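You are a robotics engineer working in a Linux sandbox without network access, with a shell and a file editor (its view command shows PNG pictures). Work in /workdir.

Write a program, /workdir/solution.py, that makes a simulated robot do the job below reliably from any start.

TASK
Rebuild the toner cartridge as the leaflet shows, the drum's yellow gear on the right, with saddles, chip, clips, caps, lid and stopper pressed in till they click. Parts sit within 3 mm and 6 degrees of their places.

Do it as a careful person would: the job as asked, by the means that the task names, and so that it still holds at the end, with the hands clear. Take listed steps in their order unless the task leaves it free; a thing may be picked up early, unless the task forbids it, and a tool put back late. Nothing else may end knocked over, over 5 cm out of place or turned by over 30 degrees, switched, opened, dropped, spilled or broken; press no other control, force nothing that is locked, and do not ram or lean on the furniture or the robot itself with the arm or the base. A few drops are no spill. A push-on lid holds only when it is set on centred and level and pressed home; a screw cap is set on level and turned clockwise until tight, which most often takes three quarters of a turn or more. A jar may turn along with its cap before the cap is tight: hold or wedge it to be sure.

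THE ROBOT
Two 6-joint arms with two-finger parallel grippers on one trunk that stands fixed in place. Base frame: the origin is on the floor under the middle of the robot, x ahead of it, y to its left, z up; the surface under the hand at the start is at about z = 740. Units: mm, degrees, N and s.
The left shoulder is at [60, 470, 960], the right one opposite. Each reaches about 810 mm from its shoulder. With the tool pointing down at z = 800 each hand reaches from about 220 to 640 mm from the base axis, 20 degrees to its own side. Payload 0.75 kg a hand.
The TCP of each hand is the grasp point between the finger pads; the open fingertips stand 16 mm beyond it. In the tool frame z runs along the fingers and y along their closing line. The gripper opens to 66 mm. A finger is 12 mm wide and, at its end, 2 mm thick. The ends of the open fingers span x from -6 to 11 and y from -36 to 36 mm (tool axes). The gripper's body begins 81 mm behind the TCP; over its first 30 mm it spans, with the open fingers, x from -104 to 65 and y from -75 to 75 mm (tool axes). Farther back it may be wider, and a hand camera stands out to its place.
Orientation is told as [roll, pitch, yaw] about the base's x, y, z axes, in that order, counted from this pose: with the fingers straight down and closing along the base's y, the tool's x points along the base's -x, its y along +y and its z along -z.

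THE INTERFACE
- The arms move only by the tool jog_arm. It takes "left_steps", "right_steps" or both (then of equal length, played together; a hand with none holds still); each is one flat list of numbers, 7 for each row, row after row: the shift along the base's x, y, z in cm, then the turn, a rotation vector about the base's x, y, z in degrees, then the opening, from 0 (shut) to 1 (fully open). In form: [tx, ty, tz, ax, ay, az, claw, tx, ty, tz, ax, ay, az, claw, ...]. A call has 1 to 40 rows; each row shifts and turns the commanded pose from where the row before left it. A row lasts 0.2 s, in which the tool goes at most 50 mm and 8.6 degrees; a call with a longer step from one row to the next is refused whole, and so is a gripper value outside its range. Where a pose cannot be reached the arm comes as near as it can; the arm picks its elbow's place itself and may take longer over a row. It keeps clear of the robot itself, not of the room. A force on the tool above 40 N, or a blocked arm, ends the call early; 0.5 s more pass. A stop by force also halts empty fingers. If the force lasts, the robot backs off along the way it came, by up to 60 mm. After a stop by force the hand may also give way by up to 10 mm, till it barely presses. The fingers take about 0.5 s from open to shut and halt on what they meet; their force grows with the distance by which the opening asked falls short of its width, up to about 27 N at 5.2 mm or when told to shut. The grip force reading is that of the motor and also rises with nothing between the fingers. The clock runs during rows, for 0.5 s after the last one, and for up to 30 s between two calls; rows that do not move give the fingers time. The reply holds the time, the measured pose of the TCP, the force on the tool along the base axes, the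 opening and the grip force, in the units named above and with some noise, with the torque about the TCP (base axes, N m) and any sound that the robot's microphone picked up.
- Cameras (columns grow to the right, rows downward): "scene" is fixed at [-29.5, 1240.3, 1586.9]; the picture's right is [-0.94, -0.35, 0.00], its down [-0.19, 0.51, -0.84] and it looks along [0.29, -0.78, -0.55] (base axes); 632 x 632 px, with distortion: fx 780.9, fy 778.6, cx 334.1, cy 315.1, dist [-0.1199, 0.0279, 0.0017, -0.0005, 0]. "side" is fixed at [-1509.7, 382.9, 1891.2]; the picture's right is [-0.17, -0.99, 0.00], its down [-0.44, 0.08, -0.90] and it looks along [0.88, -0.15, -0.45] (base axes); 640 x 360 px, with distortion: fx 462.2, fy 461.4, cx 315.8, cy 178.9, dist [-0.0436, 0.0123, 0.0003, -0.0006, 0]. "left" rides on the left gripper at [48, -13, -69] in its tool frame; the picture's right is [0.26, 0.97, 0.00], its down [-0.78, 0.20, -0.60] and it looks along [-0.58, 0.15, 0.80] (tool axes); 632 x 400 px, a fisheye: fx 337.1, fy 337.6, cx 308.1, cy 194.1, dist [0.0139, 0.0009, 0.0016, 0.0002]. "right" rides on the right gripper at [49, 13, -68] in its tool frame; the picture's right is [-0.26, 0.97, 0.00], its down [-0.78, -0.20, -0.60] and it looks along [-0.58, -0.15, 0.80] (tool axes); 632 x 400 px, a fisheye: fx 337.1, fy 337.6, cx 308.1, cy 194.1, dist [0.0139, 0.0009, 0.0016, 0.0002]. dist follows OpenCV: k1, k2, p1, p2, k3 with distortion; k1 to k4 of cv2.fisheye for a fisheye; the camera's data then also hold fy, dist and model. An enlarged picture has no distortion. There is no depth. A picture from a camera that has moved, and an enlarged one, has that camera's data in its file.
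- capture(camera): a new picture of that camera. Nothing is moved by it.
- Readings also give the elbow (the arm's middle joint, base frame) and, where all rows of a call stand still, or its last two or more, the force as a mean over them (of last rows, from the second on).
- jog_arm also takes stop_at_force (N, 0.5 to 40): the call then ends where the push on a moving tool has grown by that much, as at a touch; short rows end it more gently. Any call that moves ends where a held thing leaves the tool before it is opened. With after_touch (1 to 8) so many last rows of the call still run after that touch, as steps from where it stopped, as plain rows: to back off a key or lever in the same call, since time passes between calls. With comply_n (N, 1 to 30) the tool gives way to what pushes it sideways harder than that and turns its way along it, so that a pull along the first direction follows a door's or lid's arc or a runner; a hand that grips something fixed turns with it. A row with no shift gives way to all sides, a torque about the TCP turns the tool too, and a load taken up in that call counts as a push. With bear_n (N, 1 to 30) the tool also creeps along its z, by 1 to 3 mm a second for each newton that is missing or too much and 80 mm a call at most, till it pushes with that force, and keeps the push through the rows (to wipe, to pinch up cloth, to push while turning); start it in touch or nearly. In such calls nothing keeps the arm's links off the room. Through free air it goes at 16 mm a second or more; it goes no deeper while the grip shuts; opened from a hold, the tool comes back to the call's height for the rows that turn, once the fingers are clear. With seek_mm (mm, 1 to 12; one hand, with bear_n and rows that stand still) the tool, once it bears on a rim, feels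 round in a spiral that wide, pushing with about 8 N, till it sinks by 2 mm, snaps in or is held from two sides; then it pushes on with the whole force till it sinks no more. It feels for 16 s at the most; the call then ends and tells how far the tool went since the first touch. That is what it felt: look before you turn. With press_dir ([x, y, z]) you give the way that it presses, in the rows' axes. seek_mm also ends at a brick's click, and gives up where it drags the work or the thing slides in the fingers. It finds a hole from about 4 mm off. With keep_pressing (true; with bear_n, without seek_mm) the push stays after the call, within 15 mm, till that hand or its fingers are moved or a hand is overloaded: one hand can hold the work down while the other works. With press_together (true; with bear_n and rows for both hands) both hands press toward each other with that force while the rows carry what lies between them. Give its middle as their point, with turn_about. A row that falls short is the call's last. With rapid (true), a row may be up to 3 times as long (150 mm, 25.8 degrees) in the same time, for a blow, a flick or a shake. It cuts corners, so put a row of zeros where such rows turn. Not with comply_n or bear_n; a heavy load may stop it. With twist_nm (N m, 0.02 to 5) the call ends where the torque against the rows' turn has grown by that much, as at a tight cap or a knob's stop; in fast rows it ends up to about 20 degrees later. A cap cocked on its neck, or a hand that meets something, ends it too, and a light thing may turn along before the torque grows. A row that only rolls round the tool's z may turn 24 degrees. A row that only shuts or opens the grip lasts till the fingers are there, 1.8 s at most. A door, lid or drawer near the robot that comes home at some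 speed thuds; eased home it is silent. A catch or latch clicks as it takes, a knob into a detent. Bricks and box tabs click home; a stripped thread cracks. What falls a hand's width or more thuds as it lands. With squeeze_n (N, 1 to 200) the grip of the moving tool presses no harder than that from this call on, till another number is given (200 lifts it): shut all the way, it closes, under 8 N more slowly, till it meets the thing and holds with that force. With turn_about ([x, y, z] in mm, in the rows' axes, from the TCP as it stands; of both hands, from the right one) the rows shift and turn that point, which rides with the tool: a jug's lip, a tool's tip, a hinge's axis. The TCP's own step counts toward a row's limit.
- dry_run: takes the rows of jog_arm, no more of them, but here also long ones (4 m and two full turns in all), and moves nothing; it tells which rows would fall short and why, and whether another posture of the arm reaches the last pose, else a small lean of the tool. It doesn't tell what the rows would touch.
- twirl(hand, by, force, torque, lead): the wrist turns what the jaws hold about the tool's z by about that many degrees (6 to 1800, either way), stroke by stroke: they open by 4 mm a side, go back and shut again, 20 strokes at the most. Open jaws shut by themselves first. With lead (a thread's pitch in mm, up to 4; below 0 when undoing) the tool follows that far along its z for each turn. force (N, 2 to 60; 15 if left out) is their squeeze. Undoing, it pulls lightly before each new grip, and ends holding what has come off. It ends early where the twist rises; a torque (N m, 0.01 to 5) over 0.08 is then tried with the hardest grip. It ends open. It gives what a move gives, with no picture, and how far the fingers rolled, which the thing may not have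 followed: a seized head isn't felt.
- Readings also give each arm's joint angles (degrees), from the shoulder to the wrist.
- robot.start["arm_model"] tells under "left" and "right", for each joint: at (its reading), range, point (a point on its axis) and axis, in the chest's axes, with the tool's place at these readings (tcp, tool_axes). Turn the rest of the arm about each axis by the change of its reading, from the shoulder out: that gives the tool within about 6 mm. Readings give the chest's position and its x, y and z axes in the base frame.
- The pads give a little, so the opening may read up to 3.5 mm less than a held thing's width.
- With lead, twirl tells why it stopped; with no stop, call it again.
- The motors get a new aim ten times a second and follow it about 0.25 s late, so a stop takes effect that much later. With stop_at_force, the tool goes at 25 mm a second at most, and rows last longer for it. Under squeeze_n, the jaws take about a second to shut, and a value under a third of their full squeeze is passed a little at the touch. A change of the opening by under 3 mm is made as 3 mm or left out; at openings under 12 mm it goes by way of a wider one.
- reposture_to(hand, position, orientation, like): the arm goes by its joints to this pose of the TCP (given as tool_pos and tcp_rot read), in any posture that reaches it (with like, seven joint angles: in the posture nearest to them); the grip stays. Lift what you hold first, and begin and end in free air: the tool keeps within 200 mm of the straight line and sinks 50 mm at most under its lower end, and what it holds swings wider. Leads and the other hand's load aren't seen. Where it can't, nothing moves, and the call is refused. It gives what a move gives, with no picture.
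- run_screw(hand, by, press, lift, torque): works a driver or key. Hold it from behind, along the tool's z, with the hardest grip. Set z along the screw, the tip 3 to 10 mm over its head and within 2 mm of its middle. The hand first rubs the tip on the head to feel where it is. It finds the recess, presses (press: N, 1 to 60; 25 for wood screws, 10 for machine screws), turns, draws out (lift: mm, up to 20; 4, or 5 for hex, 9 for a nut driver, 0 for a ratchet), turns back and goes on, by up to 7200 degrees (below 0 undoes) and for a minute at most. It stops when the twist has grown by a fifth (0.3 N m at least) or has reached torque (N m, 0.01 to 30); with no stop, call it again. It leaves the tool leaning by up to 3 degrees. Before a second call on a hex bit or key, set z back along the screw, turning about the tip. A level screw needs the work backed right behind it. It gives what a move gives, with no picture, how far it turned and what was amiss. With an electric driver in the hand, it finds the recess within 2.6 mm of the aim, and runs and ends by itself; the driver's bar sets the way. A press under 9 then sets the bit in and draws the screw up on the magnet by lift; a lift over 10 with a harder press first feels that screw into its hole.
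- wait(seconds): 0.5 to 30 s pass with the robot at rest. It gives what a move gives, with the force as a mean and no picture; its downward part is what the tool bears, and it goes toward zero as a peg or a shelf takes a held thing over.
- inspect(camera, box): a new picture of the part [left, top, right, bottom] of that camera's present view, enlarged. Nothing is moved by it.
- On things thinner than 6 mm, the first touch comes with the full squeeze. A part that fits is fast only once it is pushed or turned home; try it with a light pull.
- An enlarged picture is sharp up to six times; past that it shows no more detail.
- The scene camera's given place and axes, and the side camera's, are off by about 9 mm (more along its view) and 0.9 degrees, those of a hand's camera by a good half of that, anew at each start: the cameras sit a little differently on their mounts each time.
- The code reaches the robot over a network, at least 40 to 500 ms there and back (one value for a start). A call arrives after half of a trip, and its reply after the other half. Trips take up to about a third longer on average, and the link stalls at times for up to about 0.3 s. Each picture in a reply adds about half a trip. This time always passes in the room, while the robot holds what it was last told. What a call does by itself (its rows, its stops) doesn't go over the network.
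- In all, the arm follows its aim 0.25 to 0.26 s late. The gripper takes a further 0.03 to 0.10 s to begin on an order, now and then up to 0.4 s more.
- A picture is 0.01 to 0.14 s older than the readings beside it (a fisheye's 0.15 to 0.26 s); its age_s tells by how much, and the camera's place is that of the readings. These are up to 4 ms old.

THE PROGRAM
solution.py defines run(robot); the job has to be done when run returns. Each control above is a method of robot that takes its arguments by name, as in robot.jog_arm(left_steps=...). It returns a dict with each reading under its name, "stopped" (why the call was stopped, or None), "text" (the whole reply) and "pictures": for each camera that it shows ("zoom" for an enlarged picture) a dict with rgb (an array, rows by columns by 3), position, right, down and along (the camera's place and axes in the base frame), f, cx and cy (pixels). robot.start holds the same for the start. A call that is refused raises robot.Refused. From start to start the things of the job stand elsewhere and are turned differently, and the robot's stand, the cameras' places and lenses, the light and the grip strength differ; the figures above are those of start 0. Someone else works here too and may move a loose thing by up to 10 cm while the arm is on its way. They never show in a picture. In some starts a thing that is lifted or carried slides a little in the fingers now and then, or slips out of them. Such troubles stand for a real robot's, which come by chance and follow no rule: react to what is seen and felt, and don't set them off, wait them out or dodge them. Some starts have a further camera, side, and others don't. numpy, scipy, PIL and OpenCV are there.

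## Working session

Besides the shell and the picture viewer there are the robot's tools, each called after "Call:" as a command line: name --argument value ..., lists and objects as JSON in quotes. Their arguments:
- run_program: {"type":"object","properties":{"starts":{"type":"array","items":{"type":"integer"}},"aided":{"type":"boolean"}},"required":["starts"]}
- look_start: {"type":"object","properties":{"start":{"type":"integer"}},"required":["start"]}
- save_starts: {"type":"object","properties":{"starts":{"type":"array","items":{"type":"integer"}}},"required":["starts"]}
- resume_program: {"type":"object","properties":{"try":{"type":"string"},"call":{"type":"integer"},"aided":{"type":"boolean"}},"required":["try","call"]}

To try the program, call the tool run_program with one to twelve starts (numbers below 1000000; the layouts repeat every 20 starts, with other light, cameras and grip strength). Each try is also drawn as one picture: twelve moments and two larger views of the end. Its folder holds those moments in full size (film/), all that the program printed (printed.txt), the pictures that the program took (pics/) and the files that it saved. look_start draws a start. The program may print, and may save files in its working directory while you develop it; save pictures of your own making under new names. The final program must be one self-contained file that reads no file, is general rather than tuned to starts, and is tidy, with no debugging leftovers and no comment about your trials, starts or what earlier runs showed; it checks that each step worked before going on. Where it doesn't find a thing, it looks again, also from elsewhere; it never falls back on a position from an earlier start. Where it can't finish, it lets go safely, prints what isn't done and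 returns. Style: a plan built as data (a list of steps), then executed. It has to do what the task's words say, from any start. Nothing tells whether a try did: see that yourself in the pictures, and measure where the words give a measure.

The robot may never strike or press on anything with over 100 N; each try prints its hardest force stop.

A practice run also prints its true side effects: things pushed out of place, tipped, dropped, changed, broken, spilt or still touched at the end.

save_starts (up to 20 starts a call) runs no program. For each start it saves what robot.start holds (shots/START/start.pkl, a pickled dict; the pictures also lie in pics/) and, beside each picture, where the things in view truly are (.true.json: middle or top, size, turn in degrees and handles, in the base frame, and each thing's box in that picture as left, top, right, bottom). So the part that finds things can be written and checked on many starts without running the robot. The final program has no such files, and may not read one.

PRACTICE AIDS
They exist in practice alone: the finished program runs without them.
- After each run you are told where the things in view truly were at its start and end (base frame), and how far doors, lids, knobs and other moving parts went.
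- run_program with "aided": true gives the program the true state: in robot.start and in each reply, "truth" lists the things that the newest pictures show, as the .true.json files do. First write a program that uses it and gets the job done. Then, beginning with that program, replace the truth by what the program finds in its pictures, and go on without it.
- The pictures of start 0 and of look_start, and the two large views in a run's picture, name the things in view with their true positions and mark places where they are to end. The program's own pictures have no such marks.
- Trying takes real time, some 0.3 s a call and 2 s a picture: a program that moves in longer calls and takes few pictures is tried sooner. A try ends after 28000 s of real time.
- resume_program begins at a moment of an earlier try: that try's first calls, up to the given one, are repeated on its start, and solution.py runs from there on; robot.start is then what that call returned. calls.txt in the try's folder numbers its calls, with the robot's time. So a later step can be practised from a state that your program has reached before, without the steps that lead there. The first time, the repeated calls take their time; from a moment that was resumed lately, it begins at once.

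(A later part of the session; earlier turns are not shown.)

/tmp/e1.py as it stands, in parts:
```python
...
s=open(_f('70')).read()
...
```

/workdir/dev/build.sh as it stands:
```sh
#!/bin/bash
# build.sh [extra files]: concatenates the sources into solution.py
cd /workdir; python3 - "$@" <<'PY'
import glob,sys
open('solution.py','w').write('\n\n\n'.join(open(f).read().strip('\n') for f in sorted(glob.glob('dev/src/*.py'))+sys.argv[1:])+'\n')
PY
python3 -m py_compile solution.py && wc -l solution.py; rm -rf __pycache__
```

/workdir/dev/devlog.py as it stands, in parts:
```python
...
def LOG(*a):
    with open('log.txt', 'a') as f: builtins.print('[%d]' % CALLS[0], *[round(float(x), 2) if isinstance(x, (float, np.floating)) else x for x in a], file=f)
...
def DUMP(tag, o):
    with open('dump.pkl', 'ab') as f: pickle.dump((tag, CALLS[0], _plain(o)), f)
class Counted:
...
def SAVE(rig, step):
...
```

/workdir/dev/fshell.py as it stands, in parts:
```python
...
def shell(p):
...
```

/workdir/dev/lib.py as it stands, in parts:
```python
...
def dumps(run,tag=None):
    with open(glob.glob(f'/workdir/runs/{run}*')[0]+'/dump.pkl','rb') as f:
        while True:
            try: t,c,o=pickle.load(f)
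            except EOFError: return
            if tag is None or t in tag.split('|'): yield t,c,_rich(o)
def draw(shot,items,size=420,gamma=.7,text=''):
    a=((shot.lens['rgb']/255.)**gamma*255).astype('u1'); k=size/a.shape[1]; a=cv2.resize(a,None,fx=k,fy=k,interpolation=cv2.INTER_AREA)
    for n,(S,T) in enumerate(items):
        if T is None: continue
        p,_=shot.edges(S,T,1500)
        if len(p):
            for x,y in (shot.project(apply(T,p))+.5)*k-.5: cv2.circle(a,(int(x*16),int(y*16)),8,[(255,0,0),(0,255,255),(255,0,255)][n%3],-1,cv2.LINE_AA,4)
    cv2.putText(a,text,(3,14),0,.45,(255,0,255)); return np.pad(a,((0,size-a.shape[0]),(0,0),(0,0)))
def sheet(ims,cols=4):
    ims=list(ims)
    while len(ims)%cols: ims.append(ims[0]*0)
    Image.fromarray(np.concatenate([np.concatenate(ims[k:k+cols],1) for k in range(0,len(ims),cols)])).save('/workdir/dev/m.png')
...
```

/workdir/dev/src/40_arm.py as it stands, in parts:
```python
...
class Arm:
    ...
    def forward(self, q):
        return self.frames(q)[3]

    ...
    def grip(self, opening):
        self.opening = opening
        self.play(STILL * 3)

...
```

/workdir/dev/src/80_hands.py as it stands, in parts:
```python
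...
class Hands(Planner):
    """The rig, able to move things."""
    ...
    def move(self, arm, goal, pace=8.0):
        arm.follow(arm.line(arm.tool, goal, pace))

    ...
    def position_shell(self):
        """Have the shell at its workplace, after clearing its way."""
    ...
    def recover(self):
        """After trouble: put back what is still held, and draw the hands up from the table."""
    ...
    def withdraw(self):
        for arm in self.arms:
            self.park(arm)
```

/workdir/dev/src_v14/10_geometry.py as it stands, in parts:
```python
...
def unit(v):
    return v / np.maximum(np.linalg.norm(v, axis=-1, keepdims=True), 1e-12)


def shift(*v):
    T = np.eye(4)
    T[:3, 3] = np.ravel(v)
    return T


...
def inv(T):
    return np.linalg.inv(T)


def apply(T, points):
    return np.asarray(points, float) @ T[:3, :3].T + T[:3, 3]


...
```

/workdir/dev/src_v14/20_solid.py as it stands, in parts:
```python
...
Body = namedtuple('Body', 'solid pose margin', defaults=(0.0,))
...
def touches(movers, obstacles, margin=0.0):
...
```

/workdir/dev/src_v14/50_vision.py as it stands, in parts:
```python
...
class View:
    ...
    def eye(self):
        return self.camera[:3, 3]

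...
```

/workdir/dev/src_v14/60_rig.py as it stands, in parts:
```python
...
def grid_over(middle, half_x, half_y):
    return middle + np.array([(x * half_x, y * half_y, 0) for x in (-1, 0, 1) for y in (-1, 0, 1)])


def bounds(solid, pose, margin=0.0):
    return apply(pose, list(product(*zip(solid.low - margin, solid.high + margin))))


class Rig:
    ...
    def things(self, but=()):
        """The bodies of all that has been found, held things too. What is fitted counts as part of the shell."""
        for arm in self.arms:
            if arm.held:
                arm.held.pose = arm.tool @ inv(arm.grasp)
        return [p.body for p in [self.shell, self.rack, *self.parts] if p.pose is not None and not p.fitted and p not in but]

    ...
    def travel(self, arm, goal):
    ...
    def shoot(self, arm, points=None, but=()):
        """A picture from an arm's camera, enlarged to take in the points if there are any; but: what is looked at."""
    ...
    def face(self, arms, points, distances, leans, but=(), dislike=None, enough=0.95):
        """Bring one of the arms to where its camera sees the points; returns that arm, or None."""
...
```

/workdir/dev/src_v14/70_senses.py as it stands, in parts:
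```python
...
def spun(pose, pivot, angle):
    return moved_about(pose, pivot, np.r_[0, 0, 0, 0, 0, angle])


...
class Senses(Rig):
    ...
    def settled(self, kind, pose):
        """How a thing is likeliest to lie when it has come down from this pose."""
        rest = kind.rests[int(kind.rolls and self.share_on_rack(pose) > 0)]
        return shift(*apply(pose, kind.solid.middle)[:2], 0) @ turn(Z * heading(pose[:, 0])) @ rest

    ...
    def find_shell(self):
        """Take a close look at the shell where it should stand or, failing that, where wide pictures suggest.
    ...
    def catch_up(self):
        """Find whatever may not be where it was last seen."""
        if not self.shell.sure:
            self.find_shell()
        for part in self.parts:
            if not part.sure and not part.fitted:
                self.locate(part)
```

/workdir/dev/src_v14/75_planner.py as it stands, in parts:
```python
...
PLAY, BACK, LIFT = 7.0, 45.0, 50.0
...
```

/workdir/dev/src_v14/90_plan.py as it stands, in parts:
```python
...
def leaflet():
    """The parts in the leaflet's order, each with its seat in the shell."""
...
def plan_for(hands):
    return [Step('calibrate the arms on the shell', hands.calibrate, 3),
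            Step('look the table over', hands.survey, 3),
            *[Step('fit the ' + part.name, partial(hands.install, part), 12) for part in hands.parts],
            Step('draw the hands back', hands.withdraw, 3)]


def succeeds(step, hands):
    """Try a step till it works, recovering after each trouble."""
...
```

```bash
cd /workdir; W=170 dev/sh.sh 062_start162 380 480; sed -n 1,149p dev/src/20_solid.py | sed -n 60,149p; sed -n 1,150p dev/src/50_vision.py
```

```text
[386] STEP 4 fit the blue saddle
[389] find shell 0.7 [0.18 0.47 0.04 -0.17 -0.14 -0.19]
[393] approach 2 0.81
[395] press 4 [-1.4 -1.26 -3.16] [0.7 1.9 3. ] 0.0
[396] press 8 [-2.2 -2.12 -6.28] [-0.3 0.9 10. ] 0.0
[397] SAID ['heard: snap']
[397] press 12 [-2.29 -2.43 -7.38] [-2.9 -2.5 16.3] 0.0
[397] pushed home blue saddle True [2.91 1.52 5.86]
[398] STATE 5
[398] STEP 17 draw the hands back
[400] STATE 18
[400] END The cartridge is rebuilt.
[400] cpu 2.75
    def plane(face, piece):
        normal = unit(np.cross(face, np.roll(face, -1, 0)).sum(0))
        normal *= np.sign((face.mean(0) - np.r_[piece.a, piece.b].mean(0)) @ normal)
        return np.r_[normal, normal @ face.mean(0)]

    def sample_edges(self, planes, pitch):
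        rows = []
        for p, group in zip(self.pieces, planes):
            n = len(p.a)
            for i in range(n):
                for u, v, other, soft in ((p.a[i - 1], p.a[i], n, False), (p.b[i - 1], p.b[i], n + 1, False),
                                          (p.a[i], p.b[i], (i + 1) % n, p.round)):
                    length = np.linalg.norm(v - u)
                    if length > 0.3 and not p.shiny:
                        same = np.r_[(v - u) / length, group[i][:3], group[other][:3], soft]
                        rows += [np.r_[u + (v - u) * s, same] for s in spaced(length, pitch * np.clip(length / 40, 1, 2))]
        rows = np.array(rows)
        at, along, one, two, soft = *np.split(rows[:, :12], 4, 1), rows[:, 12] > 0
        filled = sum((self.depth(at + 0.08 * (np.cos(t) * one + np.sin(t) * np.cross(along, one))) < 0).astype(int)
                     for t in (np.arange(24) + 0.5) * np.pi / 12)
        keep = np.where(soft, self.depth(at + 0.1 * unit(one + two)) > 0, (filled != 12) & (filled < 23))
        self.rim, self.along, self.sides, self.soft = at[keep], along[keep], (one[keep], two[keep]), soft[keep]

    def sample_faces(self, planes, pitch):
        rows, paints = [], []
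        for p, group in zip(self.pieces, planes):
            for face, plane in zip(faces_of(p), group):
                if len(face) == 4:
                    u, v = face[1] - face[0], face[2] - face[3]
                    points = [(face[0] + u * s) * (1 - t) + (face[3] + v * s) * t
                              for s in spaced(np.linalg.norm(u), pitch)
                              for t in spaced(np.linalg.norm(face[3] - face[0]), pitch)]
                else:
                    centre = face.mean(0)
                    points = [centre + (corner - centre) * s for corner in face[::2]
                              for s in spaced(np.linalg.norm(corner - centre), pitch)]
                rows += [np.r_[point, plane[:3]] for point in points]
                paints += [p.paint] * len(points)
        rows = np.array(rows)
        keep = self.depth(rows[:, :3] + 0.05 * rows[:, 3:]) > 0
        self.skin, self.normals, self.paints = rows[keep, :3], rows[keep, 3:], np.array(paints)[keep]

    def bottom(self, pose):
        return apply(pose, self.corners)[:, 2].min()

    def depth(self, points):
        """Roughly how far outside the points are; negative inside."""
        return np.maximum.reduceat(points.astype('f4') @ self.planes[:, :3].T - self.planes[:, 3], self.first, 1).min(1)

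    def hides(self, eye, points, grow=-0.04):
        room = (self.planes[:, 3] + grow - self.planes[:, :3] @ eye).astype('f4')
        rate = (points - eye).astype('f4') @ self.planes[:, :3].T
        ahead = rate > -1e-6
        cross = room / np.where(np.abs(rate) < 1e-6, 1e-6, rate)
        enter = np.maximum.reduceat(np.where(ahead, 0, cross), self.first, 1)
        leave = np.minimum.reduceat(np.where(ahead, cross, 1), self.first, 1)
        return (enter < np.minimum(leave, 1)).any(1)

    def outline(self, eye, most):
        """Points of the edges that show from the eye, and the edges' directions there."""
        one, two = (((eye - self.rim) * side).sum(1) > 0 for side in self.sides)
        shown = thinned(np.flatnonzero(np.where(self.soft, one != two, one | two)), 2 * most)
        shown = shown[~self.hides(eye, self.rim[shown])]
        return self.rim[shown], self.along[shown]


def thinned(items, most):
    return items[np.linspace(0, len(items) - 1, min(len(items), most)).astype(int)]


# A solid at a pose, and how many millimetres others must keep away from it.
Body = namedtuple('Body', 'solid pose margin', defaults=(0.0,))


def clearance(points, bodies):
    return np.min([solid.depth(apply(inv(pose), points)) for solid, pose, _ in bodies], 0)


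def touches(movers, obstacles, margin=0.0):
    for mover in movers:
        centre = apply(mover.pose, mover.solid.middle)
        for solid, pose, own_margin in obstacles:
            near, back = margin + mover.margin + own_margin, inv(pose)
            spot = apply(back, centre)
            if np.linalg.norm(spot - np.clip(spot, solid.low, solid.high)) < mover.solid.radius + near:
                points = apply(back @ mover.pose, mover.solid.probes)
                points = points[((points > solid.low - near) & (points < solid.high + near)).all(1)]
                if len(points) and solid.depth(points).min() < near:
                    return True
    return False
# ---------------------------------------------------------------- seeing

# How each paint looks in a light of middling strength.
PAINTS = {
    'table': (208, 186, 152), 'shade': (156, 138, 110), 'floor': (135, 122, 106), 'wood': (197, 160, 114),
    'black': (74, 70, 67), 'white': (255, 248, 235), 'grey': (188, 183, 175), 'blue': (95, 124, 174),
    'green': (90, 135, 92), 'teal': (66, 166, 133), 'yellow': (235, 208, 100), 'amber': (226, 179, 110),
    'orange': (245, 147, 63), 'red': (213, 90, 76), 'brown': (120, 96, 77),
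}


def tone(rgb):
    """Brightness, red over green and green over blue, as logarithms."""
    return np.log(rgb + 3).astype('f4') @ np.array([(1 / 3, 1, 0), (1 / 3, -1, 1), (1 / 3, 0, -1)], 'f4')


def exposed(paint, light):
    """How a paint comes out in a picture: what is too bright washes out."""
    rgb = light * PAINTS[paint]
    return np.minimum(rgb + (255 - rgb) * np.clip(rgb.max(-1, keepdims=True) / 232 - 1.1, 0, 1), 255)


def strictness(paint):
    """The matrix that measures a difference of tone by how much that paint's varies; a sheen makes strong colours pale."""
    rgb = np.array(PAINTS[paint], float)
    sheen = (tone(rgb + 25) - tone(rgb)) * (0, 1, 1)
    return np.linalg.cholesky(inv(np.diag((0.28, 0.07, 0.08)) ** 2 + np.outer(sheen, sheen))).astype('f4')


def lighting(rgb):
    """The light's strength and colour over a picture, judged by the bare table in it."""
    level, cast = rgb[..., 2:] / PAINTS['table'][2], np.ones(3)
    for tolerance in (0.15, 0.08, 0.05):
        bare = (np.abs(tone(rgb) - tone(exposed('table', level * cast)))[..., 1:] < tolerance).all(2) & (level[..., 0] > 0.55)
        plain = bare & (rgb.max(2) < 250)
        if plain.sum() > 60:
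            cast = np.median((rgb / level.clip(0.1))[plain], 0) / PAINTS['table']
    usual = np.median(level[bare]) if bare.sum() > 60 else 1.0
    weight, total = (cv2.GaussianBlur(bare * values, (0, 0), 4) for values in (1.0, level[..., 0] - usual))
    return (usual + total / (weight + 0.05))[..., None] * cast


def shrunk(image, times):
    return cv2.resize(image, None, fx=1 / times, fy=1 / times, interpolation=cv2.INTER_AREA)


def pixels(lens, local):
    """Where points given in a camera's frame show in its picture."""
    scale = 1 / np.maximum(local[:, 2], 1e-3)
    if lens.get('model') == 'fisheye':
        radius = np.hypot(local[:, 0], local[:, 1]) + 1e-9
        angle = np.arctan2(radius, local[:, 2])
        scale = angle * np.polyval(np.r_[lens['dist'][::-1], 1], angle ** 2) / radius
    return local[:, :2] * scale[:, None] * [lens['f'], lens.get('fy', lens['f'])] + [lens['cx'], lens['cy']]


class View:
    """A camera at a pose, and the bodies that stand in its view."""

    def __init__(self, lens, camera, screens):
        self.lens, self.camera, self.screens = lens, camera, screens
        self.size = np.array(lens['rgb'].shape[1::-1])

    @property
    def eye(self):
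        return self.camera[:3, 3]

    def project(self, points):
        return pixels(self.lens, apply(inv(self.camera), np.atleast_2d(points)))

    def scale(self, point):
        """Pixels to a millimetre at that point."""
        return np.linalg.norm(np.diff(self.project([point, point + self.camera[:3, 0]]), axis=0))

    def sees(self, points, subject=None):
        uv = self.project(points)
        seen = ((uv > 3) & (uv < self.size - 4)).all(1)
        for solid, pose, margin in self.screens:
            centre = apply(pose, solid.middle)
            if solid is not subject and seen.any() and in_line(self.eye, points[seen], centre, solid.radius + margin):
                back = inv(pose)
                seen[seen] = ~solid.hides(apply(back, self.eye), apply(back, points[seen]), margin)
        return seen


class Shot(View):
    """A view and its picture."""

    @cached_property
    def image(self):
        return cv2.GaussianBlur(np.sqrt(self.lens['rgb'].astype('f4') / 255 + 0.01), (0, 0), 0.8)

    def edges(self, solid, pose, most):
        """The solid's edge points and directions that this picture should show, in the solid's frame."""
        points, along = solid.outline(apply(inv(pose), self.eye), most)
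        seen = self.sees(apply(pose, points), solid)
        return points[seen], along[seen]

    def place(self, points, along, pose):
        """Pixels and normals in the picture of such edge points."""
        uv = self.project(apply(pose, points))
        return uv, unit(self.project(apply(pose, points + 0.05 * along)) - uv) @ [[0, 1], [-1, 0]]

    def offsets(self, uv, normals, reach):
        """How far along each normal the nearest clear edge lies, and how clear it is."""
        steps = np.arange(-reach - 1, reach + 2)
        profile = 0
        for aside in (-2, 0, 2):
            xy = ((uv + aside * normals @ [[0, 1], [-1, 0]])[:, None] + steps[:, None] * normals[:, None]).astype('f4')
            profile = profile + cv2.remap(self.image, xy, None, cv2.INTER_LINEAR, borderMode=cv2.BORDER_REPLICATE) / 3
        slope = np.linalg.norm(profile[:, 2:] - profile[:, :-2], axis=2)
        before, here, after = slope[:, :-2], slope[:, 1:-1], slope[:, 2:]
        score = (here >= before) * (here > after) * (here > 0.012) * np.sqrt(here) * np.exp(-1.4 * (steps[2:-2] / reach) ** 2)
        best = np.arange(len(uv)), score.argmax(1)
        a, b, c = before[best], here[best], after[best]
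        fine = np.clip(0.5 * (a - c) / np.minimum(a - 2 * b + c, -1e-9), -0.5, 0.5)
        return steps[2:-2][best[1]] + fine, (score[best] > 0) * b / (b + 0.036)

    def edge_maps(self, step):
        """Blurred maps, shrunk by step, of the edges that face each of eight directions."""
        small = cv2.GaussianBlur(shrunk(self.image, step), (0, 0), 0.6)
        gx, gy = cv2.Sobel(small, -1, 1, 0) / 4, cv2.Sobel(small, -1, 0, 1) / 4
        maps = []
        for angle in np.arange(8) * np.pi / 8:
            c, s = np.float32(np.cos(angle)), np.float32(np.sin(angle))
            g = np.maximum(np.linalg.norm(c * gx + s * gy, axis=2) - 1.5 * np.linalg.norm(c * gy - s * gx, axis=2), 0)
            maps.append(cv2.GaussianBlur(cv2.dilate(g / (g + 0.06), np.ones((3, 3))), (0, 0), 1.0))
        return np.array(maps)

    @cached_property
    def paints(self):
        """For each paint, how likely it is at each pixel."""
        rgb, size = self.image ** 2 * 255, tuple(self.size)
        light, seen, odds = lighting(shrunk(rgb, 8)), tone(rgb), {}
        for name in PAINTS:
            off = seen - cv2.resize(tone(exposed(name, light)), size)
            off[..., 0] *= name != 'black' or off[..., 0] > 0
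            odds[name] = (1 + (off @ strictness(name)) ** 2 @ np.ones(3, 'f4')) ** -4
        total = sum(odds.values())
        odds['pale'] = odds['grey'] + odds['white']
        odds['orange'] += odds['amber']
        return {name: (value / total).astype('f2') for name, value in odds.items()}

    def colour_match(self, solid, pose, instead=None):
        """How well the picture has the solid's paints where they should be, or another paint instead of them."""
        eye = apply(inv(pose), self.eye)
        shown = np.flatnonzero((unit(eye - solid.skin) * solid.normals).sum(1) > 0.4)
        shares = []
        for paint in set(solid.paints[shown]) - {None}:
            points = solid.skin[thinned(shown[solid.paints[shown] == paint], 150)]
```

```bash
cd /workdir; cat > dev/t_drop.py <<'E'
import builtins
def print(*a): LOG('TROUBLE', *a)
GROUPS = [(2, [0, 1, 2, 3]), (5, [3, 4, 6]), (11, [9, 10, 12, 11, 13]), (7, [5, 6, 8]), (9, [7, 8, 9]), (12, [10, 12, 13, 14]), (3, [1, 2, 4, 6]), (6, [4, 5, 7])]
def ticket():
    for k in range(1000):
        try: os.mkdir('/workdir/dev/tickets/%d' % k); return k
        except FileExistsError: pass
class Dropped(Trouble): pass
def drop(self, part, transfer):
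    arm, rng = transfer.arm, self.random
    seat = shift(-Z * part.drop) @ inv(self.place) @ transfer.end
    self.shell.sure = False
    mode = rng.integers(3)
    off = np.r_[rng.uniform(-1, 1, 2) * 35 - np.sign(seat[:2, 3]) * (30, 15) * (not part.kind.long), 0] * (mode == 2)
    yaw = rng.uniform(-20, 20) * (mode == 2)
    goal = lambda h: self.shell.pose @ shift(off + Z * h) @ spun(seat, seat[:3, 3], yaw) @ arm.grasp
    self.travel(arm, goal(LIFT + part.drop + 15 * (mode == 2)))
    if mode == 0: self.move(arm, goal(part.entry + 11), 6)
    self.things(); LOG('DROP', part.name, mode, off, yaw)
    arm.grip(transfer.width + 4); arm.opening = 0
    raise Dropped('dropped')
def run(robot):
    robot = Counted(robot); r = Hands(robot, leaflet()); n = ticket(); first, drops = GROUPS[n % len(GROUPS)]; LOG('GROUP', n)
    plan = plan_for(r)
    for step in plan[:first]:
        if not succeeds(step, r): return
    r.random = np.random.default_rng(n); Hands.insert = drop
    for k in drops:
        part = r.parts[k]
        try:
            for _ in range(5):
                try: r.catch_up(); r.position_shell(); r.forward(part, True)
                except Dropped: break
                except Trouble as e: LOG('TROUBLE', e); r.recover()
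            last = part.pose; r.recover(); r.withdraw(); r.find_shell()
            pose = r.settled(part.kind, last)
            part.pose = next((shift(Z * (h + 1)) @ pose for h in range(64, -1, -2) if touches([Body(part.solid, shift(Z * h) @ pose)], [r.shell.body])), pose)
            SAVE(r, k + 2)
            shots, close = [], []
            across = np.eye(3) - np.outer(r.shell.pose[:3, 0], r.shell.pose[:3, 0])
            def sameness(arm, poses):
                rays = unit((r.shell.middle - (poses @ arm.mount)[:, :3, 3]) @ across)
                return sum(4 * (rays @ unit((r.shell.middle - shot.eye) @ across)) ** 2 for shot in shots)
            for leans in ((0, 15), (15, 30)):
                arm = r.face(r.arms, apply(r.shell.pose, grid_over(Z * 25, 140, 65)), (280, 330), leans, [r.shell, part], sameness)
                shots.append(r.shoot(arm, bounds(r.shell.solid, r.shell.pose, 25), [part]))
                close.append(r.shoot(arm, bounds(part.solid, part.pose, 45), [part]))
            DUMP('drop', (k, [p.fitted for p in r.parts], r.shell.pose, last, part.pose, shots, close, robot.last.get('truth')))
            part.pose, part.sure = None, True
        except Exception: LOG('CRASH', traceback.format_exc()[-900:]); break
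_call = Counted.__getattr__
def _get(s, name):
    f = _call(s, name)
    def call(**k):
        s.__dict__['last'] = reply = f(**k); return reply
    return call
Counted.__getattr__ = _get
E
rm -rf dev/tickets; mkdir dev/tickets; dev/build.sh dev/devlog.py dev/t_drop.py; cat dev/lib.py
```

```text
2270 solution.py
import glob as _g, os as _o
for _f in sorted(_g.glob('/workdir/dev/src/*.py')): exec(compile(open(_f).read(),_f,'exec'))
import json,pickle,glob,time,sys
from PIL import Image, ImageDraw
np.set_printoptions(precision=2,suppress=True,linewidth=170)
def LOG(*a): print(*[round(float(x),2) if isinstance(x,(float,np.floating)) else x for x in a])
def survey_shots(run): return [Shot(l,c,[Body(FINGER,p,m) for p,m in sc]) for l,c,sc in pickle.load(open(f'/workdir/runs/{run}/survey.pkl','rb'))]
def truth(start): return json.load(open(f'/workdir/shots/{start%20}/pics/000_scene.true.json'))['things']
def mosaic(shots,h=742,res=2.0):
    g=np.mgrid[850:150:-res,700:-700:-res]; P=np.c_[g.reshape(2,-1).T,np.full(g[0].size,h)]; acc=0;W=1e-9
    for s in shots:
        w=(s.sees(P)*(300/np.linalg.norm(P-s.eye,axis=1))**16).reshape(g[0].shape)[...,None]
        acc=acc+w*cv2.remap(s.lens['rgb'],s.project(P).reshape(*g[0].shape,2).astype('f4'),None,1); W=W+w
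    return (acc/W).astype('u1')
def DUMP(*a): pass
@cache
def solid_named(n):
    if isinstance(n,str): return KINDS[n].solid if n in KINDS else globals()[n]
    P=KINDS['shell'].solid.pieces
    for p in leaflet():
        if len(P)<n: P=P+[q._replace(a=apply(p.seat,q.a),b=apply(p.seat,q.b)) for q in p.solid.pieces]
    return Solid(P,1.5)
def _rich(o):
    if isinstance(o,dict) and o.get('shot'):
        return Shot({k:(cv2.imdecode(v,1) if k=='rgb' else v) for k,v in o['lens'].items()},o['camera'],[Body(solid_named(n),p,m) for n,p,m in o['screens']])
    return [_rich(x) for x in o] if isinstance(o,list) else o
def dumps(run,tag=None):
    with open(glob.glob(f'/workdir/runs/{run}*')[0]+'/dump.pkl','rb') as f:
        while True:
            try: t,c,o=pickle.load(f)
            except EOFError: return
            if tag is None or t in tag.split('|'): yield t,c,_rich(o)
def draw(shot,items,size=420,gamma=.7,text=''):
    a=((shot.lens['rgb']/255.)**gamma*255).astype('u1'); k=size/a.shape[1]; a=cv2.resize(a,None,fx=k,fy=k,interpolation=cv2.INTER_AREA)
    for n,(S,T) in enumerate(items):
        if T is None: continue
        p,_=shot.edges(S,T,1500)
        if len(p):
            for x,y in (shot.project(apply(T,p))+.5)*k-.5: cv2.circle(a,(int(x*16),int(y*16)),8,[(255,0,0),(0,255,255),(255,0,255)][n%3],-1,cv2.LINE_AA,4)
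    cv2.putText(a,text,(3,14),0,.45,(255,0,255)); return np.pad(a,((0,size-a.shape[0]),(0,0),(0,0)))
def sheet(ims,cols=4):
    ims=list(ims)
    while len(ims)%cols: ims.append(ims[0]*0)
    Image.fromarray(np.concatenate([np.concatenate(ims[k:k+cols],1) for k in range(0,len(ims),cols)])).save('/workdir/dev/m.png')
NAME={'cartridge shell':'shell','toner auger':'auger','imaging drum':'drum','drum wiper':'wiper','drum cover':'cover','white roller saddle':'white saddle','blue roller saddle':'blue saddle','wiper clip':'clip','bearing cap':'cap','counter chip':'chip','hopper lid':'lid','hopper stopper':'stopper'}
def sub(f,a,b):
    f=glob.glob('/workdir/dev/src/'+f+'*')[0]; s=open(f).read(); assert s.count(a)==1,(f,a,s.count(a)); open(f,'w').write(s.replace(a,b))
def surveys():
    for d in sorted(glob.glob('/workdir/runs/*')):
        run=d.split('/')[-1]; st=int(run.split('start')[1])
        if _o.path.exists(d+'/survey.pkl'): yield run,st,survey_shots(run)
        elif _o.path.exists(d+'/dump.pkl') and (run[:3] in('021','023') or run>'035'):
            x=next(dumps(run,'survey'),None)
            if x: yield run,st,x[2]
def true_rest(t):
    k=KINDS[NAME.get(t['name'],t['name'])]; c=t['centre']
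    rest=k.rests[0] if k.long or t['tilt']==0 and k.name in('clip','stopper') or t['tilt']==90 else k.rests[1]
    return k,(shift(0,0,16)@rest if k.rolls and c[2]>760 else rest)
def restore(run,call):
    """offline rig at a saved state; arms follow perfectly and record their paths"""
    g=globals(); keep={k:g[k] for k in('LOG','DUMP')}; exec(open('/workdir/dev/devlog.py').read(),g); g.update(keep)
    class R: start={}
    r,step=RESTORE(Hands,R(),open(glob.glob(f'/workdir/runs/{run}*')[0]+'/state%04d.pkl'%call,'rb').read()); r.paths=[]
    def follow(a,path,hold=False,trust=1): r.paths.append((a,[a.angles]+list(path))); a.reading=path[-1]-a.offset
    for a in r.arms: a.follow=partial(follow,a)
    return r
def clearance_of(bodies,obst):
    return min(float(o.solid.depth(apply(inv(o.pose)@b.pose,b.solid.probes)).min()) for b in bodies for o in obst)
```

Call:
run_program --starts '[140,141,143,144,145,149,151,153]' --aided true

```text
start 140: the program ran to its end; ended at 1728 s after 477 calls; force stops 0; side effects: none; picture: runs/063_start140/film.png
truly, at the start (base frame, mm): cartridge shell middle [531.0, 76.0, 763.0], turned -92.0 degrees; charge roller middle [326.0, 401.0, 762.0], turned -108.0 degrees; toner auger middle [375.0, 385.0, 763.0], turned -108.0 degrees; developer roller middle [425.0, 369.0, 763.0], turned -108.0 degrees; imaging drum middle [577.0, 350.0, 752.0], turned 63.0 degrees; drum wiper middle [333.0, -227.0, 746.0], turned 117.0 degrees; drum cover middle [602.0, -261.0, 745.0], turned 91.0 degrees; white roller saddle middle [333.0, 179.0, 746.0], turned -5.0 degrees; wiper clip middle [405.0, 7.0, 746.0], turned -111.0 degrees; bearing cap middle [306.0, 88.0, 746.0], turned 177.0 degrees; blue roller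 saddle middle [407.0, 72.0, 746.0], turned -114.0 degrees; wiper clip middle [271.0, -43.0, 746.0], turned -69.0 degrees; bearing cap middle [294.0, 15.0, 746.0], turned -168.0 degrees; counter chip middle [406.0, 145.0, 744.0], turned 63.0 degrees; hopper lid middle [494.0, -241.0, 750.0], turned -86.0 degrees; hopper stopper middle [363.0, 7.0, 750.0], turned 155.0 degrees
truly, at the end (base frame, mm): cartridge shell middle [398.0, 30.0, 763.0], turned -90.0 degrees; charge roller middle [326.0, 401.0, 762.0], turned -108.0 degrees; toner auger middle [375.0, 385.0, 763.0], turned -108.0 degrees; developer roller middle [326.0, 27.0, 762.0], turned -111.0 degrees; imaging drum middle [577.0, 350.0, 752.0], turned 63.0 degrees; drum wiper middle [333.0, -227.0, 746.0], turned 117.0 degrees; drum cover middle [602.0, -261.0, 745.0], turned 91.0 degrees; white roller saddle middle [395.0, 106.0, 751.0], turned -103.0 degrees; wiper clip middle [351.0, -150.0, 746.0], turned 31.0 degrees; bearing cap middle [335.0, 212.0, 750.0], turned -90.0 degrees; blue roller saddle middle [380.0, -81.0, 755.0], turned 73.0 degrees; wiper clip middle [271.0, -43.0, 746.0], turned -69.0 degrees; bearing cap middle [292.0, 15.0, 746.0], turned -164.0 degrees; counter chip middle [339.0, 100.0, 755.0], turned 90.0 degrees; hopper lid middle [502.0, -257.0, 750.0], turned 90.0 degrees; hopper stopper middle [428.0, -150.0, 750.0], turned 134.0 degrees

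start 141: the program ran to its end; ended at 1820 s after 493 calls; force stops 0; side effects: none; picture: runs/063_start141/film.png
truly, at the start (base frame, mm): cartridge shell middle [498.0, -10.0, 763.0], turned -89.0 degrees; charge roller middle [386.0, 292.0, 762.0], turned -82.0 degrees; toner auger middle [438.0, 299.0, 763.0], turned -82.0 degrees; developer roller middle [490.0, 306.0, 763.0], turned -82.0 degrees; imaging drum middle [541.0, 313.0, 768.0], turned -82.0 degrees; drum wiper middle [330.0, -389.0, 746.0], turned -79.0 degrees; drum cover middle [593.0, -388.0, 745.0], turned -127.0 degrees; white roller saddle middle [337.0, 136.0, 746.0], turned 143.0 degrees; wiper clip middle [398.0, -5.0, 746.0], turned -85.0 degrees; bearing cap middle [215.0, 45.0, 746.0], turned 151.0 degrees; blue roller saddle middle [305.0, -8.0, 746.0], turned 21.0 degrees; wiper clip middle [233.0, -78.0, 746.0], turned 23.0 degrees; bearing cap middle [319.0, -149.0, 746.0], turned -71.0 degrees; counter chip middle [359.0, 77.0, 744.0], turned 129.0 degrees; hopper lid middle [410.0, -310.0, 750.0], turned -90.0 degrees; hopper stopper middle [387.0, -133.0, 750.0], turned 106.0 degrees
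truly, at the end (base frame, mm): cartridge shell middle [400.0, -13.0, 763.0], turned -91.0 degrees; charge roller middle [381.0, -12.0, 756.0], turned 89.0 degrees; toner auger middle [438.0, 299.0, 763.0], turned -82.0 degrees; developer roller middle [443.0, -34.0, 766.0], turned 85.0 degrees; imaging drum middle [541.0, 313.0, 768.0], turned -82.0 degrees; drum wiper middle [330.0, -389.0, 746.0], turned -79.0 degrees; drum cover middle [593.0, -388.0, 745.0], turned -127.0 degrees; white roller saddle middle [382.0, 95.0, 751.0], turned -91.0 degrees; wiper clip middle [303.0, -62.0, 746.0], turned -87.0 degrees; bearing cap middle [215.0, 45.0, 746.0], turned 151.0 degrees; blue roller saddle middle [380.0, -121.0, 751.0], turned 89.0 degrees; wiper clip middle [233.0, -78.0, 746.0], turned 23.0 degrees; bearing cap middle [302.0, -121.0, 746.0], turned 0.0 degrees; counter chip middle [341.0, 58.0, 755.0], turned 89.0 degrees; hopper lid middle [410.0, -310.0, 750.0], turned -90.0 degrees; hopper stopper middle [331.0, -198.0, 750.0], turned 103.0 degrees

start 143: the program ran to its end; ended at 3697 s after 1077 calls; force stops 0; side effects: none; picture: runs/063_start143/film.png
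truly, at the start (base frame, mm): cartridge shell middle [531.0, 5.0, 763.0], turned -87.0 degrees; charge roller middle [461.0, 291.0, 762.0], turned -70.0 degrees; toner auger middle [510.0, 309.0, 763.0], turned -70.0 degrees; developer roller middle [559.0, 326.0, 763.0], turned -70.0 degrees; imaging drum middle [608.0, 344.0, 768.0], turned -70.0 degrees; drum wiper middle [404.0, -422.0, 746.0], turned 106.0 degrees; drum cover middle [693.0, -428.0, 745.0], turned 119.0 degrees; white roller saddle middle [353.0, 20.0, 746.0], turned -63.0 degrees; wiper clip middle [403.0, -64.0, 746.0], turned -89.0 degrees; bearing cap middle [314.0, 129.0, 746.0], turned -42.0 degrees; blue roller saddle middle [428.0, 136.0, 747.0], turned -103.0 degrees; wiper clip middle [419.0, -100.0, 746.0], turned -146.0 degrees; bearing cap middle [363.0, -97.0, 746.0], turned -8.0 degrees; counter chip middle [389.0, 31.0, 751.0], turned -97.0 degrees; hopper lid middle [510.0, -310.0, 750.0], turned -90.0 degrees; hopper stopper middle [442.0, -266.0, 750.0], turned 72.0 degrees
truly, at the end (base frame, mm): cartridge shell middle [418.0, 12.0, 763.0], turned -92.0 degrees; charge roller middle [400.0, 13.0, 756.0], turned -92.0 degrees; imaging drum middle [411.0, 12.0, 772.0], turned -92.0 degrees; drum wiper middle [384.0, 14.0, 776.0], turned -92.0 degrees; drum cover middle [422.0, 11.0, 793.0], turned -93.0 degrees; wiper clip middle [397.0, 127.0, 778.0], turned 32.0 degrees; bearing cap middle [439.0, 88.0, 790.0], turned 79.0 degrees; blue roller saddle middle [395.0, -95.0, 751.0], turned -93.0 degrees; wiper clip middle [375.0, -98.0, 780.0], turned 133.0 degrees; bearing cap middle [326.0, -121.0, 746.0], turned 0.0 degrees; counter chip middle [362.0, 84.0, 755.0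], turned 88.0 degrees; hopper lid middle [467.0, 10.0, 777.0], turned -92.0 degrees; hopper stopper middle [463.0, -75.0, 781.0], turned 89.0 degrees; roller rest middle [531.0, 316.0, 754.0], turned -70.0 degrees; leaflet middle [745.0, -31.0, 873.0], turned -92.0 degrees

start 144: the program ran to its end; ended at 2132 s after 649 calls; force stops 0; side effects: none; picture: runs/063_start144/film.png
truly, at the start (base frame, mm): cartridge shell middle [548.0, -11.0, 763.0], turned -90.0 degrees; charge roller middle [445.0, 256.0, 762.0], turned -69.0 degrees; toner auger middle [494.0, 274.0, 763.0], turned -69.0 degrees; developer roller middle [543.0, 292.0, 763.0], turned -69.0 degrees; imaging drum middle [591.0, 311.0, 768.0], turned -69.0 degrees; drum wiper middle [421.0, -317.0, 746.0], turned -96.0 degrees; drum cover middle [704.0, -394.0, 745.0], turned -138.0 degrees; white roller saddle middle [430.0, 85.0, 746.0], turned -15.0 degrees; wiper clip middle [425.0, -26.0, 746.0], turned -22.0 degrees; bearing cap middle [344.0, 110.0, 746.0], turned -43.0 degrees; blue roller saddle middle [388.0, 33.0, 746.0], turned -7.0 degrees; wiper clip middle [445.0, -107.0, 746.0], turned 63.0 degrees; bearing cap middle [394.0, -104.0, 746.0], turned -85.0 degrees; counter chip middle [372.0, -11.0, 744.0], turned -129.0 degrees; hopper lid middle [497.0, -297.0, 750.0], turned 84.0 degrees; hopper stopper middle [354.0, -185.0, 750.0], turned -89.0 degrees
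truly, at the end (base frame, mm): cartridge shell middle [409.0, 13.0, 763.0], turned -91.0 degrees; charge roller middle [390.0, 12.0, 756.0], turned 90.0 degrees; toner auger middle [457.0, 13.0, 756.0], turned 90.0 degrees; developer roller middle [422.0, 12.0, 767.0], turned -91.0 degrees; imaging drum middle [401.0, 13.0, 772.0], turned -91.0 degrees; drum wiper middle [421.0, -317.0, 746.0], turned -96.0 degrees; drum cover middle [704.0, -394.0, 745.0], turned -138.0 degrees; white roller saddle middle [391.0, 121.0, 751.0], turned -90.0 degrees; wiper clip middle [418.0, -162.0, 746.0], turned -26.0 degrees; bearing cap middle [325.0, 120.0, 746.0], turned 0.0 degrees; blue roller saddle middle [389.0, -95.0, 751.0], turned 90.0 degrees; wiper clip middle [324.0, -105.0, 746.0], turned 59.0 degrees; bearing cap middle [357.0, -269.0, 746.0], turned -45.0 degrees; counter chip middle [350.0, 84.0, 755.0], turned 89.0 degrees; hopper lid middle [504.0, -2.0, 750.0], turned -92.0 degrees; hopper stopper middle [354.0, -185.0, 750.0], turned -89.0 degrees

start 145: the program ran to its end; ended at 2700 s after 826 calls; force stops 0; side effects: tc clip0 on the floor; picture: runs/063_start145/film.png
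truly, at the start (base frame, mm): cartridge shell middle [464.0, -24.0, 763.0], turned -84.0 degrees; charge roller middle [371.0, 257.0, 762.0], turned -86.0 degrees; toner auger middle [423.0, 261.0, 763.0], turned -86.0 degrees; developer roller middle [475.0, 264.0, 763.0], turned -86.0 degrees; imaging drum middle [527.0, 267.0, 768.0], turned -86.0 degrees; drum wiper middle [334.0, -360.0, 746.0], turned -90.0 degrees; drum cover middle [542.0, -319.0, 745.0], turned -111.0 degrees; white roller saddle middle [271.0, 96.0, 746.0], turned -162.0 degrees; wiper clip middle [349.0, -80.0, 746.0], turned -97.0 degrees; bearing cap middle [271.0, 5.0, 746.0], turned -54.0 degrees; blue roller saddle middle [291.0, -42.0, 746.0], turned -87.0 degrees; wiper clip middle [411.0, -185.0, 746.0], turned 174.0 degrees; bearing cap middle [329.0, -166.0, 746.0], turned 94.0 degrees; counter chip middle [355.0, 37.0, 744.0], turned -174.0 degrees; hopper lid middle [390.0, -378.0, 750.0], turned -93.0 degrees; hopper stopper middle [282.0, -107.0, 750.0], turned -51.0 degrees
truly, at the end (base frame, mm): cartridge shell middle [399.0, -18.0, 763.0], turned -88.0 degrees; charge roller middle [381.0, -18.0, 756.0], turned 92.0 degrees; toner auger middle [448.0, -16.0, 756.0], turned 92.0 degrees; developer roller middle [413.0, -18.0, 767.0], turned 92.0 degrees; imaging drum middle [392.0, -18.0, 772.0], turned -88.0 degrees; drum wiper middle [365.0, -19.0, 776.0], turned -88.0 degrees; drum cover middle [542.0, -319.0, 745.0], turned -111.0 degrees; wiper clip middle [-385.0, 884.0, 6.0], turned -84.0 degrees; bearing cap middle [401.0, 95.0, 786.0], turned -178.0 degrees; blue roller saddle middle [384.0, -126.0, 751.0], turned 92.0 degrees; wiper clip middle [365.0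, -131.0, 780.0], turned 76.0 degrees; bearing cap middle [386.0, -159.0, 751.0], turned -88.0 degrees; counter chip middle [338.0, 50.0, 755.0], turned 92.0 degrees; hopper lid middle [448.0, -17.0, 777.0], turned -88.0 degrees; hopper stopper middle [454.0, -238.0, 750.0], turned -123.0 degrees; leaflet middle [749.0, -45.0, 873.0], turned -83.0 degrees

start 149: the program ran to its end; ended at 1458 s after 368 calls; force stops 0; side effects: none; picture: runs/063_start149/film.png
truly, at the start (base frame, mm): cartridge shell middle [554.0, -23.0, 763.0], turned -85.0 degrees; charge roller middle [423.0, 253.0, 762.0], turned -80.0 degrees; toner auger middle [474.0, 262.0, 763.0], turned -80.0 degrees; developer roller middle [526.0, 272.0, 763.0], turned -80.0 degrees; imaging drum middle [577.0, 281.0, 768.0], turned -80.0 degrees; drum wiper middle [363.0, -390.0, 746.0], turned 101.0 degrees; drum cover middle [563.0, -356.0, 745.0], turned -74.0 degrees; white roller saddle middle [304.0, -51.0, 746.0], turned -94.0 degrees; wiper clip middle [351.0, -126.0, 746.0], turned 172.0 degrees; bearing cap middle [390.0, -4.0, 746.0], turned 175.0 degrees; blue roller saddle middle [431.0, 65.0, 746.0], turned 22.0 degrees; wiper clip middle [344.0, -186.0, 746.0], turned -178.0 degrees; bearing cap middle [285.0, -134.0, 746.0], turned -41.0 degrees; counter chip middle [373.0, -73.0, 744.0], turned 175.0 degrees; hopper lid middle [450.0, -309.0, 750.0], turned -90.0 degrees; hopper stopper middle [295.0, -326.0, 750.0], turned -164.0 degrees
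truly, at the end (base frame, mm): cartridge shell middle [399.0, 42.0, 763.0], turned -100.0 degrees; charge roller middle [425.0, 280.0, 762.0], turned -79.0 degrees; toner auger middle [479.0, 271.0, 763.0], turned -80.0 degrees; developer roller middle [530.0, 280.0, 763.0], turned -80.0 degrees; imaging drum middle [581.0, 289.0, 768.0], turned -80.0 degrees; drum wiper middle [363.0, -390.0, 746.0], turned 101.0 degrees; drum cover middle [563.0, -356.0, 745.0], turned -74.0 degrees; white roller saddle middle [385.0, 57.0, 750.0], turned 106.0 degrees; wiper clip middle [277.0, 3.0, 746.0], turned 125.0 degrees; bearing cap middle [382.0, -240.0, 750.0], turned 90.0 degrees; blue roller saddle middle [369.0, 187.0, 746.0], turned 109.0 degrees; wiper clip middle [344.0, -186.0, 746.0], turned -178.0 degrees; bearing cap middle [285.0, -134.0, 746.0], turned -41.0 degrees; counter chip middle [324.0, 45.0, 751.0], turned -107.0 degrees; hopper lid middle [450.0, -309.0, 750.0], turned -90.0 degrees; hopper stopper middle [295.0, -326.0, 750.0], turned -164.0 degrees

start 151: the program ran to its end; ended at 1748 s after 477 calls; force stops 0; side effects: none; picture: runs/063_start151/film.png
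truly, at the start (base frame, mm): cartridge shell middle [543.0, 38.0, 763.0], turned -91.0 degrees; charge roller middle [338.0, 354.0, 762.0], turned -80.0 degrees; toner auger middle [389.0, 363.0, 763.0], turned -80.0 degrees; developer roller middle [440.0, 373.0, 763.0], turned -80.0 degrees; imaging drum middle [608.0, 417.0, 752.0], turned -71.0 degrees; drum wiper middle [310.0, -354.0, 746.0], turned 84.0 degrees; drum cover middle [612.0, -276.0, 745.0], turned -70.0 degrees; white roller saddle middle [372.0, 165.0, 746.0], turned 89.0 degrees; wiper clip middle [388.0, -19.0, 746.0], turned -44.0 degrees; bearing cap middle [328.0, 32.0, 746.0], turned 86.0 degrees; blue roller saddle middle [398.0, 102.0, 747.0], turned -93.0 degrees; wiper clip middle [441.0, -31.0, 746.0], turned 52.0 degrees; bearing cap middle [320.0, -50.0, 746.0], turned -171.0 degrees; counter chip middle [435.0, 40.0, 744.0], turned 110.0 degrees; hopper lid middle [486.0, -262.0, 750.0], turned -88.0 degrees; hopper stopper middle [286.0, -144.0, 750.0], turned 2.0 degrees
truly, at the end (base frame, mm): cartridge shell middle [397.0, 20.0, 763.0], turned -90.0 degrees; charge roller middle [379.0, 20.0, 756.0], turned -90.0 degrees; toner auger middle [388.0, 363.0, 763.0], turned -80.0 degrees; developer roller middle [440.0, 373.0, 763.0], turned -80.0 degrees; imaging drum middle [590.0, 411.0, 752.0], turned -71.0 degrees; drum wiper middle [310.0, -354.0, 746.0], turned 84.0 degrees; drum cover middle [612.0, -276.0, 745.0], turned -70.0 degrees; white roller saddle middle [379.0, 128.0, 751.0], turned -90.0 degrees; wiper clip middle [380.0, -166.0, 746.0], turned 45.0 degrees; bearing cap middle [305.0, 31.0, 746.0], turned 22.0 degrees; blue roller saddle middle [378.0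, -88.0, 751.0], turned 90.0 degrees; wiper clip middle [275.0, -58.0, 746.0], turned 68.0 degrees; bearing cap middle [320.0, -50.0, 746.0], turned -171.0 degrees; counter chip middle [338.0, 90.0, 755.0], turned 90.0 degrees; hopper lid middle [486.0, -262.0, 750.0], turned -88.0 degrees; hopper stopper middle [286.0, -144.0, 750.0], turned 2.0 degrees

start 153: the program ran to its end; ended at 1709 s after 495 calls; force stops 0; side effects: none; picture: runs/063_start153/film.png
truly, at the start (base frame, mm): cartridge shell middle [501.0, -24.0, 763.0], turned -91.0 degrees; charge roller middle [453.0, 276.0, 762.0], turned -85.0 degrees; toner auger middle [505.0, 281.0, 763.0], turned -85.0 degrees; developer roller middle [557.0, 285.0, 763.0], turned -85.0 degrees; imaging drum middle [609.0, 290.0, 768.0], turned -85.0 degrees; drum wiper middle [380.0, -372.0, 746.0], turned 78.0 degrees; drum cover middle [618.0, -240.0, 745.0], turned -88.0 degrees; white roller saddle middle [283.0, 87.0, 746.0], turned 4.0 degrees; wiper clip middle [382.0, -100.0, 746.0], turned -101.0 degrees; bearing cap middle [323.0, 128.0, 746.0], turned 93.0 degrees; blue roller saddle middle [427.0, 135.0, 746.0], turned -101.0 degrees; wiper clip middle [390.0, -196.0, 746.0], turned -16.0 degrees; bearing cap middle [306.0, -41.0, 746.0], turned -128.0 degrees; counter chip middle [393.0, 33.0, 744.0], turned 166.0 degrees; hopper lid middle [463.0, -343.0, 750.0], turned -90.0 degrees; hopper stopper middle [353.0, -195.0, 750.0], turned 95.0 degrees
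truly, at the end (base frame, mm): cartridge shell middle [398.0, -1.0, 763.0], turned -91.0 degrees; charge roller middle [380.0, -1.0, 756.0], turned 89.0 degrees; toner auger middle [505.0, 281.0, 763.0], turned -85.0 degrees; developer roller middle [412.0, -1.0, 767.0], turned 89.0 degrees; imaging drum middle [415.0, 17.0, 787.0], turned -87.0 degrees; drum wiper middle [380.0, -372.0, 746.0], turned 78.0 degrees; drum cover middle [618.0, -240.0, 745.0], turned -88.0 degrees; white roller saddle middle [381.0, 107.0, 751.0], turned -91.0 degrees; wiper clip middle [274.0, -88.0, 746.0], turned -103.0 degrees; bearing cap middle [289.0, 134.0, 746.0], turned 0.0 degrees; blue roller saddle middle [378.0, -109.0, 751.0], turned 89.0 degrees; wiper clip middle [390.0, -196.0, 746.0], turned -16.0 degrees; bearing cap middle [306.0, -41.0, 746.0], turned -128.0 degrees; counter chip middle [340.0, 70.0, 755.0], turned 89.0 degrees; hopper lid middle [463.0, -343.0, 750.0], turned -90.0 degrees; hopper stopper middle [353.0, -195.0, 750.0], turned 95.0 degrees
```

```bash
cd /workdir; grep -H "GROUP\|DROP\|TROUBLE\|CRASH\|Error" runs/063*/log.txt | sed 's/runs.063_start//; s/.log.txt//' | cut -c1-150; cat > dev/t_dv.py <<'E'
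exec(open('/workdir/dev/lib.py').read())
ims=[]
P=leaflet()
for d in sorted(glob.glob('/workdir/runs/063*')):
    for t,c,(k,fitted,sp,last,pose,shots,close,tr) in dumps(d.split('/')[-1],'drop'):
        ims.append(draw(shots[0],[(P[k].solid,pose)],330,text='%s %d %s'%(d[-3:],c,P[k].name)))
sheet(ims,6)
E
export OMP_NUM_THREADS=1 OPENBLAS_NUM_THREADS=1; python3 dev/t_dv.py
```

```text
140:[0] GROUP 6
140:[191] TROUBLE fit the chip: the hand met something at the blue saddle
140:[400] DROP white saddle 1 [0. 0. 0.] -0.0
140:[427] DROP blue saddle 1 [0. 0. 0.] 0.0
140:[459] DROP developer roller 2 [ 12.59 -26.39   0.  ] -17.93
140:[477] CRASH n(Z * -90) for x in (-10, 0, 10, 20) for y in range(-110, 111, 10)), key=cost)
140:TypeError: 'NoneType' object is not subscriptable
141:[0] GROUP 7
141:[337] TROUBLE fit the blue saddle: the blue saddle is not where it was
141:[476] DROP developer roller 2 [27.8 19.3  0. ] -10.99
141:[493] CRASH n(Z * -90) for x in (-10, 0, 10, 20) for y in range(-110, 111, 10)), key=cost)
141:TypeError: 'NoneType' object is not subscriptable
143:[0] GROUP 5
143:[307] TROUBLE fit the chip: the shell is not where it was
143:[493] TROUBLE fit the blue saddle: the left arm was stopped: stopped in row 6 (left hand): the held thing left the tool; the commanded pose is now
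143:[531] TROUBLE fit the charge roller: the left arm was stopped: stopped in row 26 (left hand): the held thing left the tool; the commanded pose is 
143:[916] DROP cap 2 [51.56 16.07  0.  ] -8.57
143:[946] DROP clip 2 [-1.22  6.84  0.  ] -3.66
143:[981] DROP clip 0 [-0.  0.  0.] 0.0
143:[1026] DROP cover 0 [-0. -0.  0.] 0.0
143:[1077] CRASH Traceback (most recent call last):
144:[0] GROUP 4
144:[441] TROUBLE fit the blue saddle: the left arm was stopped: stopped in row 8 (left hand): the held thing left the tool; the commanded pose is now
144:[632] DROP lid 2 [ 0.79 33.34  0.  ] -16.77
144:[649] CRASH n(Z * -90) for x in (-10, 0, 10, 20) for y in range(-110, 111, 10)), key=cost)
144:TypeError: 'NoneType' object is not subscriptable
145:[0] GROUP 2
145:[302] TROUBLE fit the white saddle: the right arm was stopped: stopped in row 6 (right hand): the held thing left the tool; the commanded pose is 
145:[636] DROP stopper 2 [-44.11   7.     0.  ] -16.32
145:[659] TROUBLE the cap is not where it was
145:[696] DROP cap 1 [0. 0. 0.] 0.0
145:[728] DROP clip 1 [0. 0. 0.] 0.0
145:[778] DROP cap 1 [-0. -0.  0.] 0.0
145:[807] DROP clip 0 [-0. -0.  0.] -0.0
149:[0] GROUP 0
149:[256] DROP chip 2 [ 13.89 -17.13   0.  ] -19.34
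149:[276] TROUBLE the white saddle is not where it was
149:[324] DROP white saddle 1 [0. 0. 0.] 0.0
149:[368] CRASH                    ~~~~~~~^^^^^^^^^^^^^^^^^^^^^^^^^^^^^^^
149:    raise LinAlgError('%d-dimensional array given. Array must be '
149:numpy.linalg.LinAlgError: 0-dimensional array given. Array must be at least two-dimensional
151:[0] GROUP 1
151:[150] TROUBLE fit the chip: the chip is not where it was
151:[458] DROP charge roller 1 [ 0. -0.  0.] 0.0
151:[477] CRASH n(Z * -90) for x in (-10, 0, 10, 20) for y in range(-110, 111, 10)), key=cost)
151:TypeError: 'NoneType' object is not subscriptable
153:[0] GROUP 3
153:[477] DROP drum 2 [-18.42  21.09   0.  ] 3.29
153:[495] CRASH n(Z * -90) for x in (-10, 0, 10, 20) for y in range(-110, 111, 10)), key=cost)
153:TypeError: 'NoneType' object is not subscriptable
```

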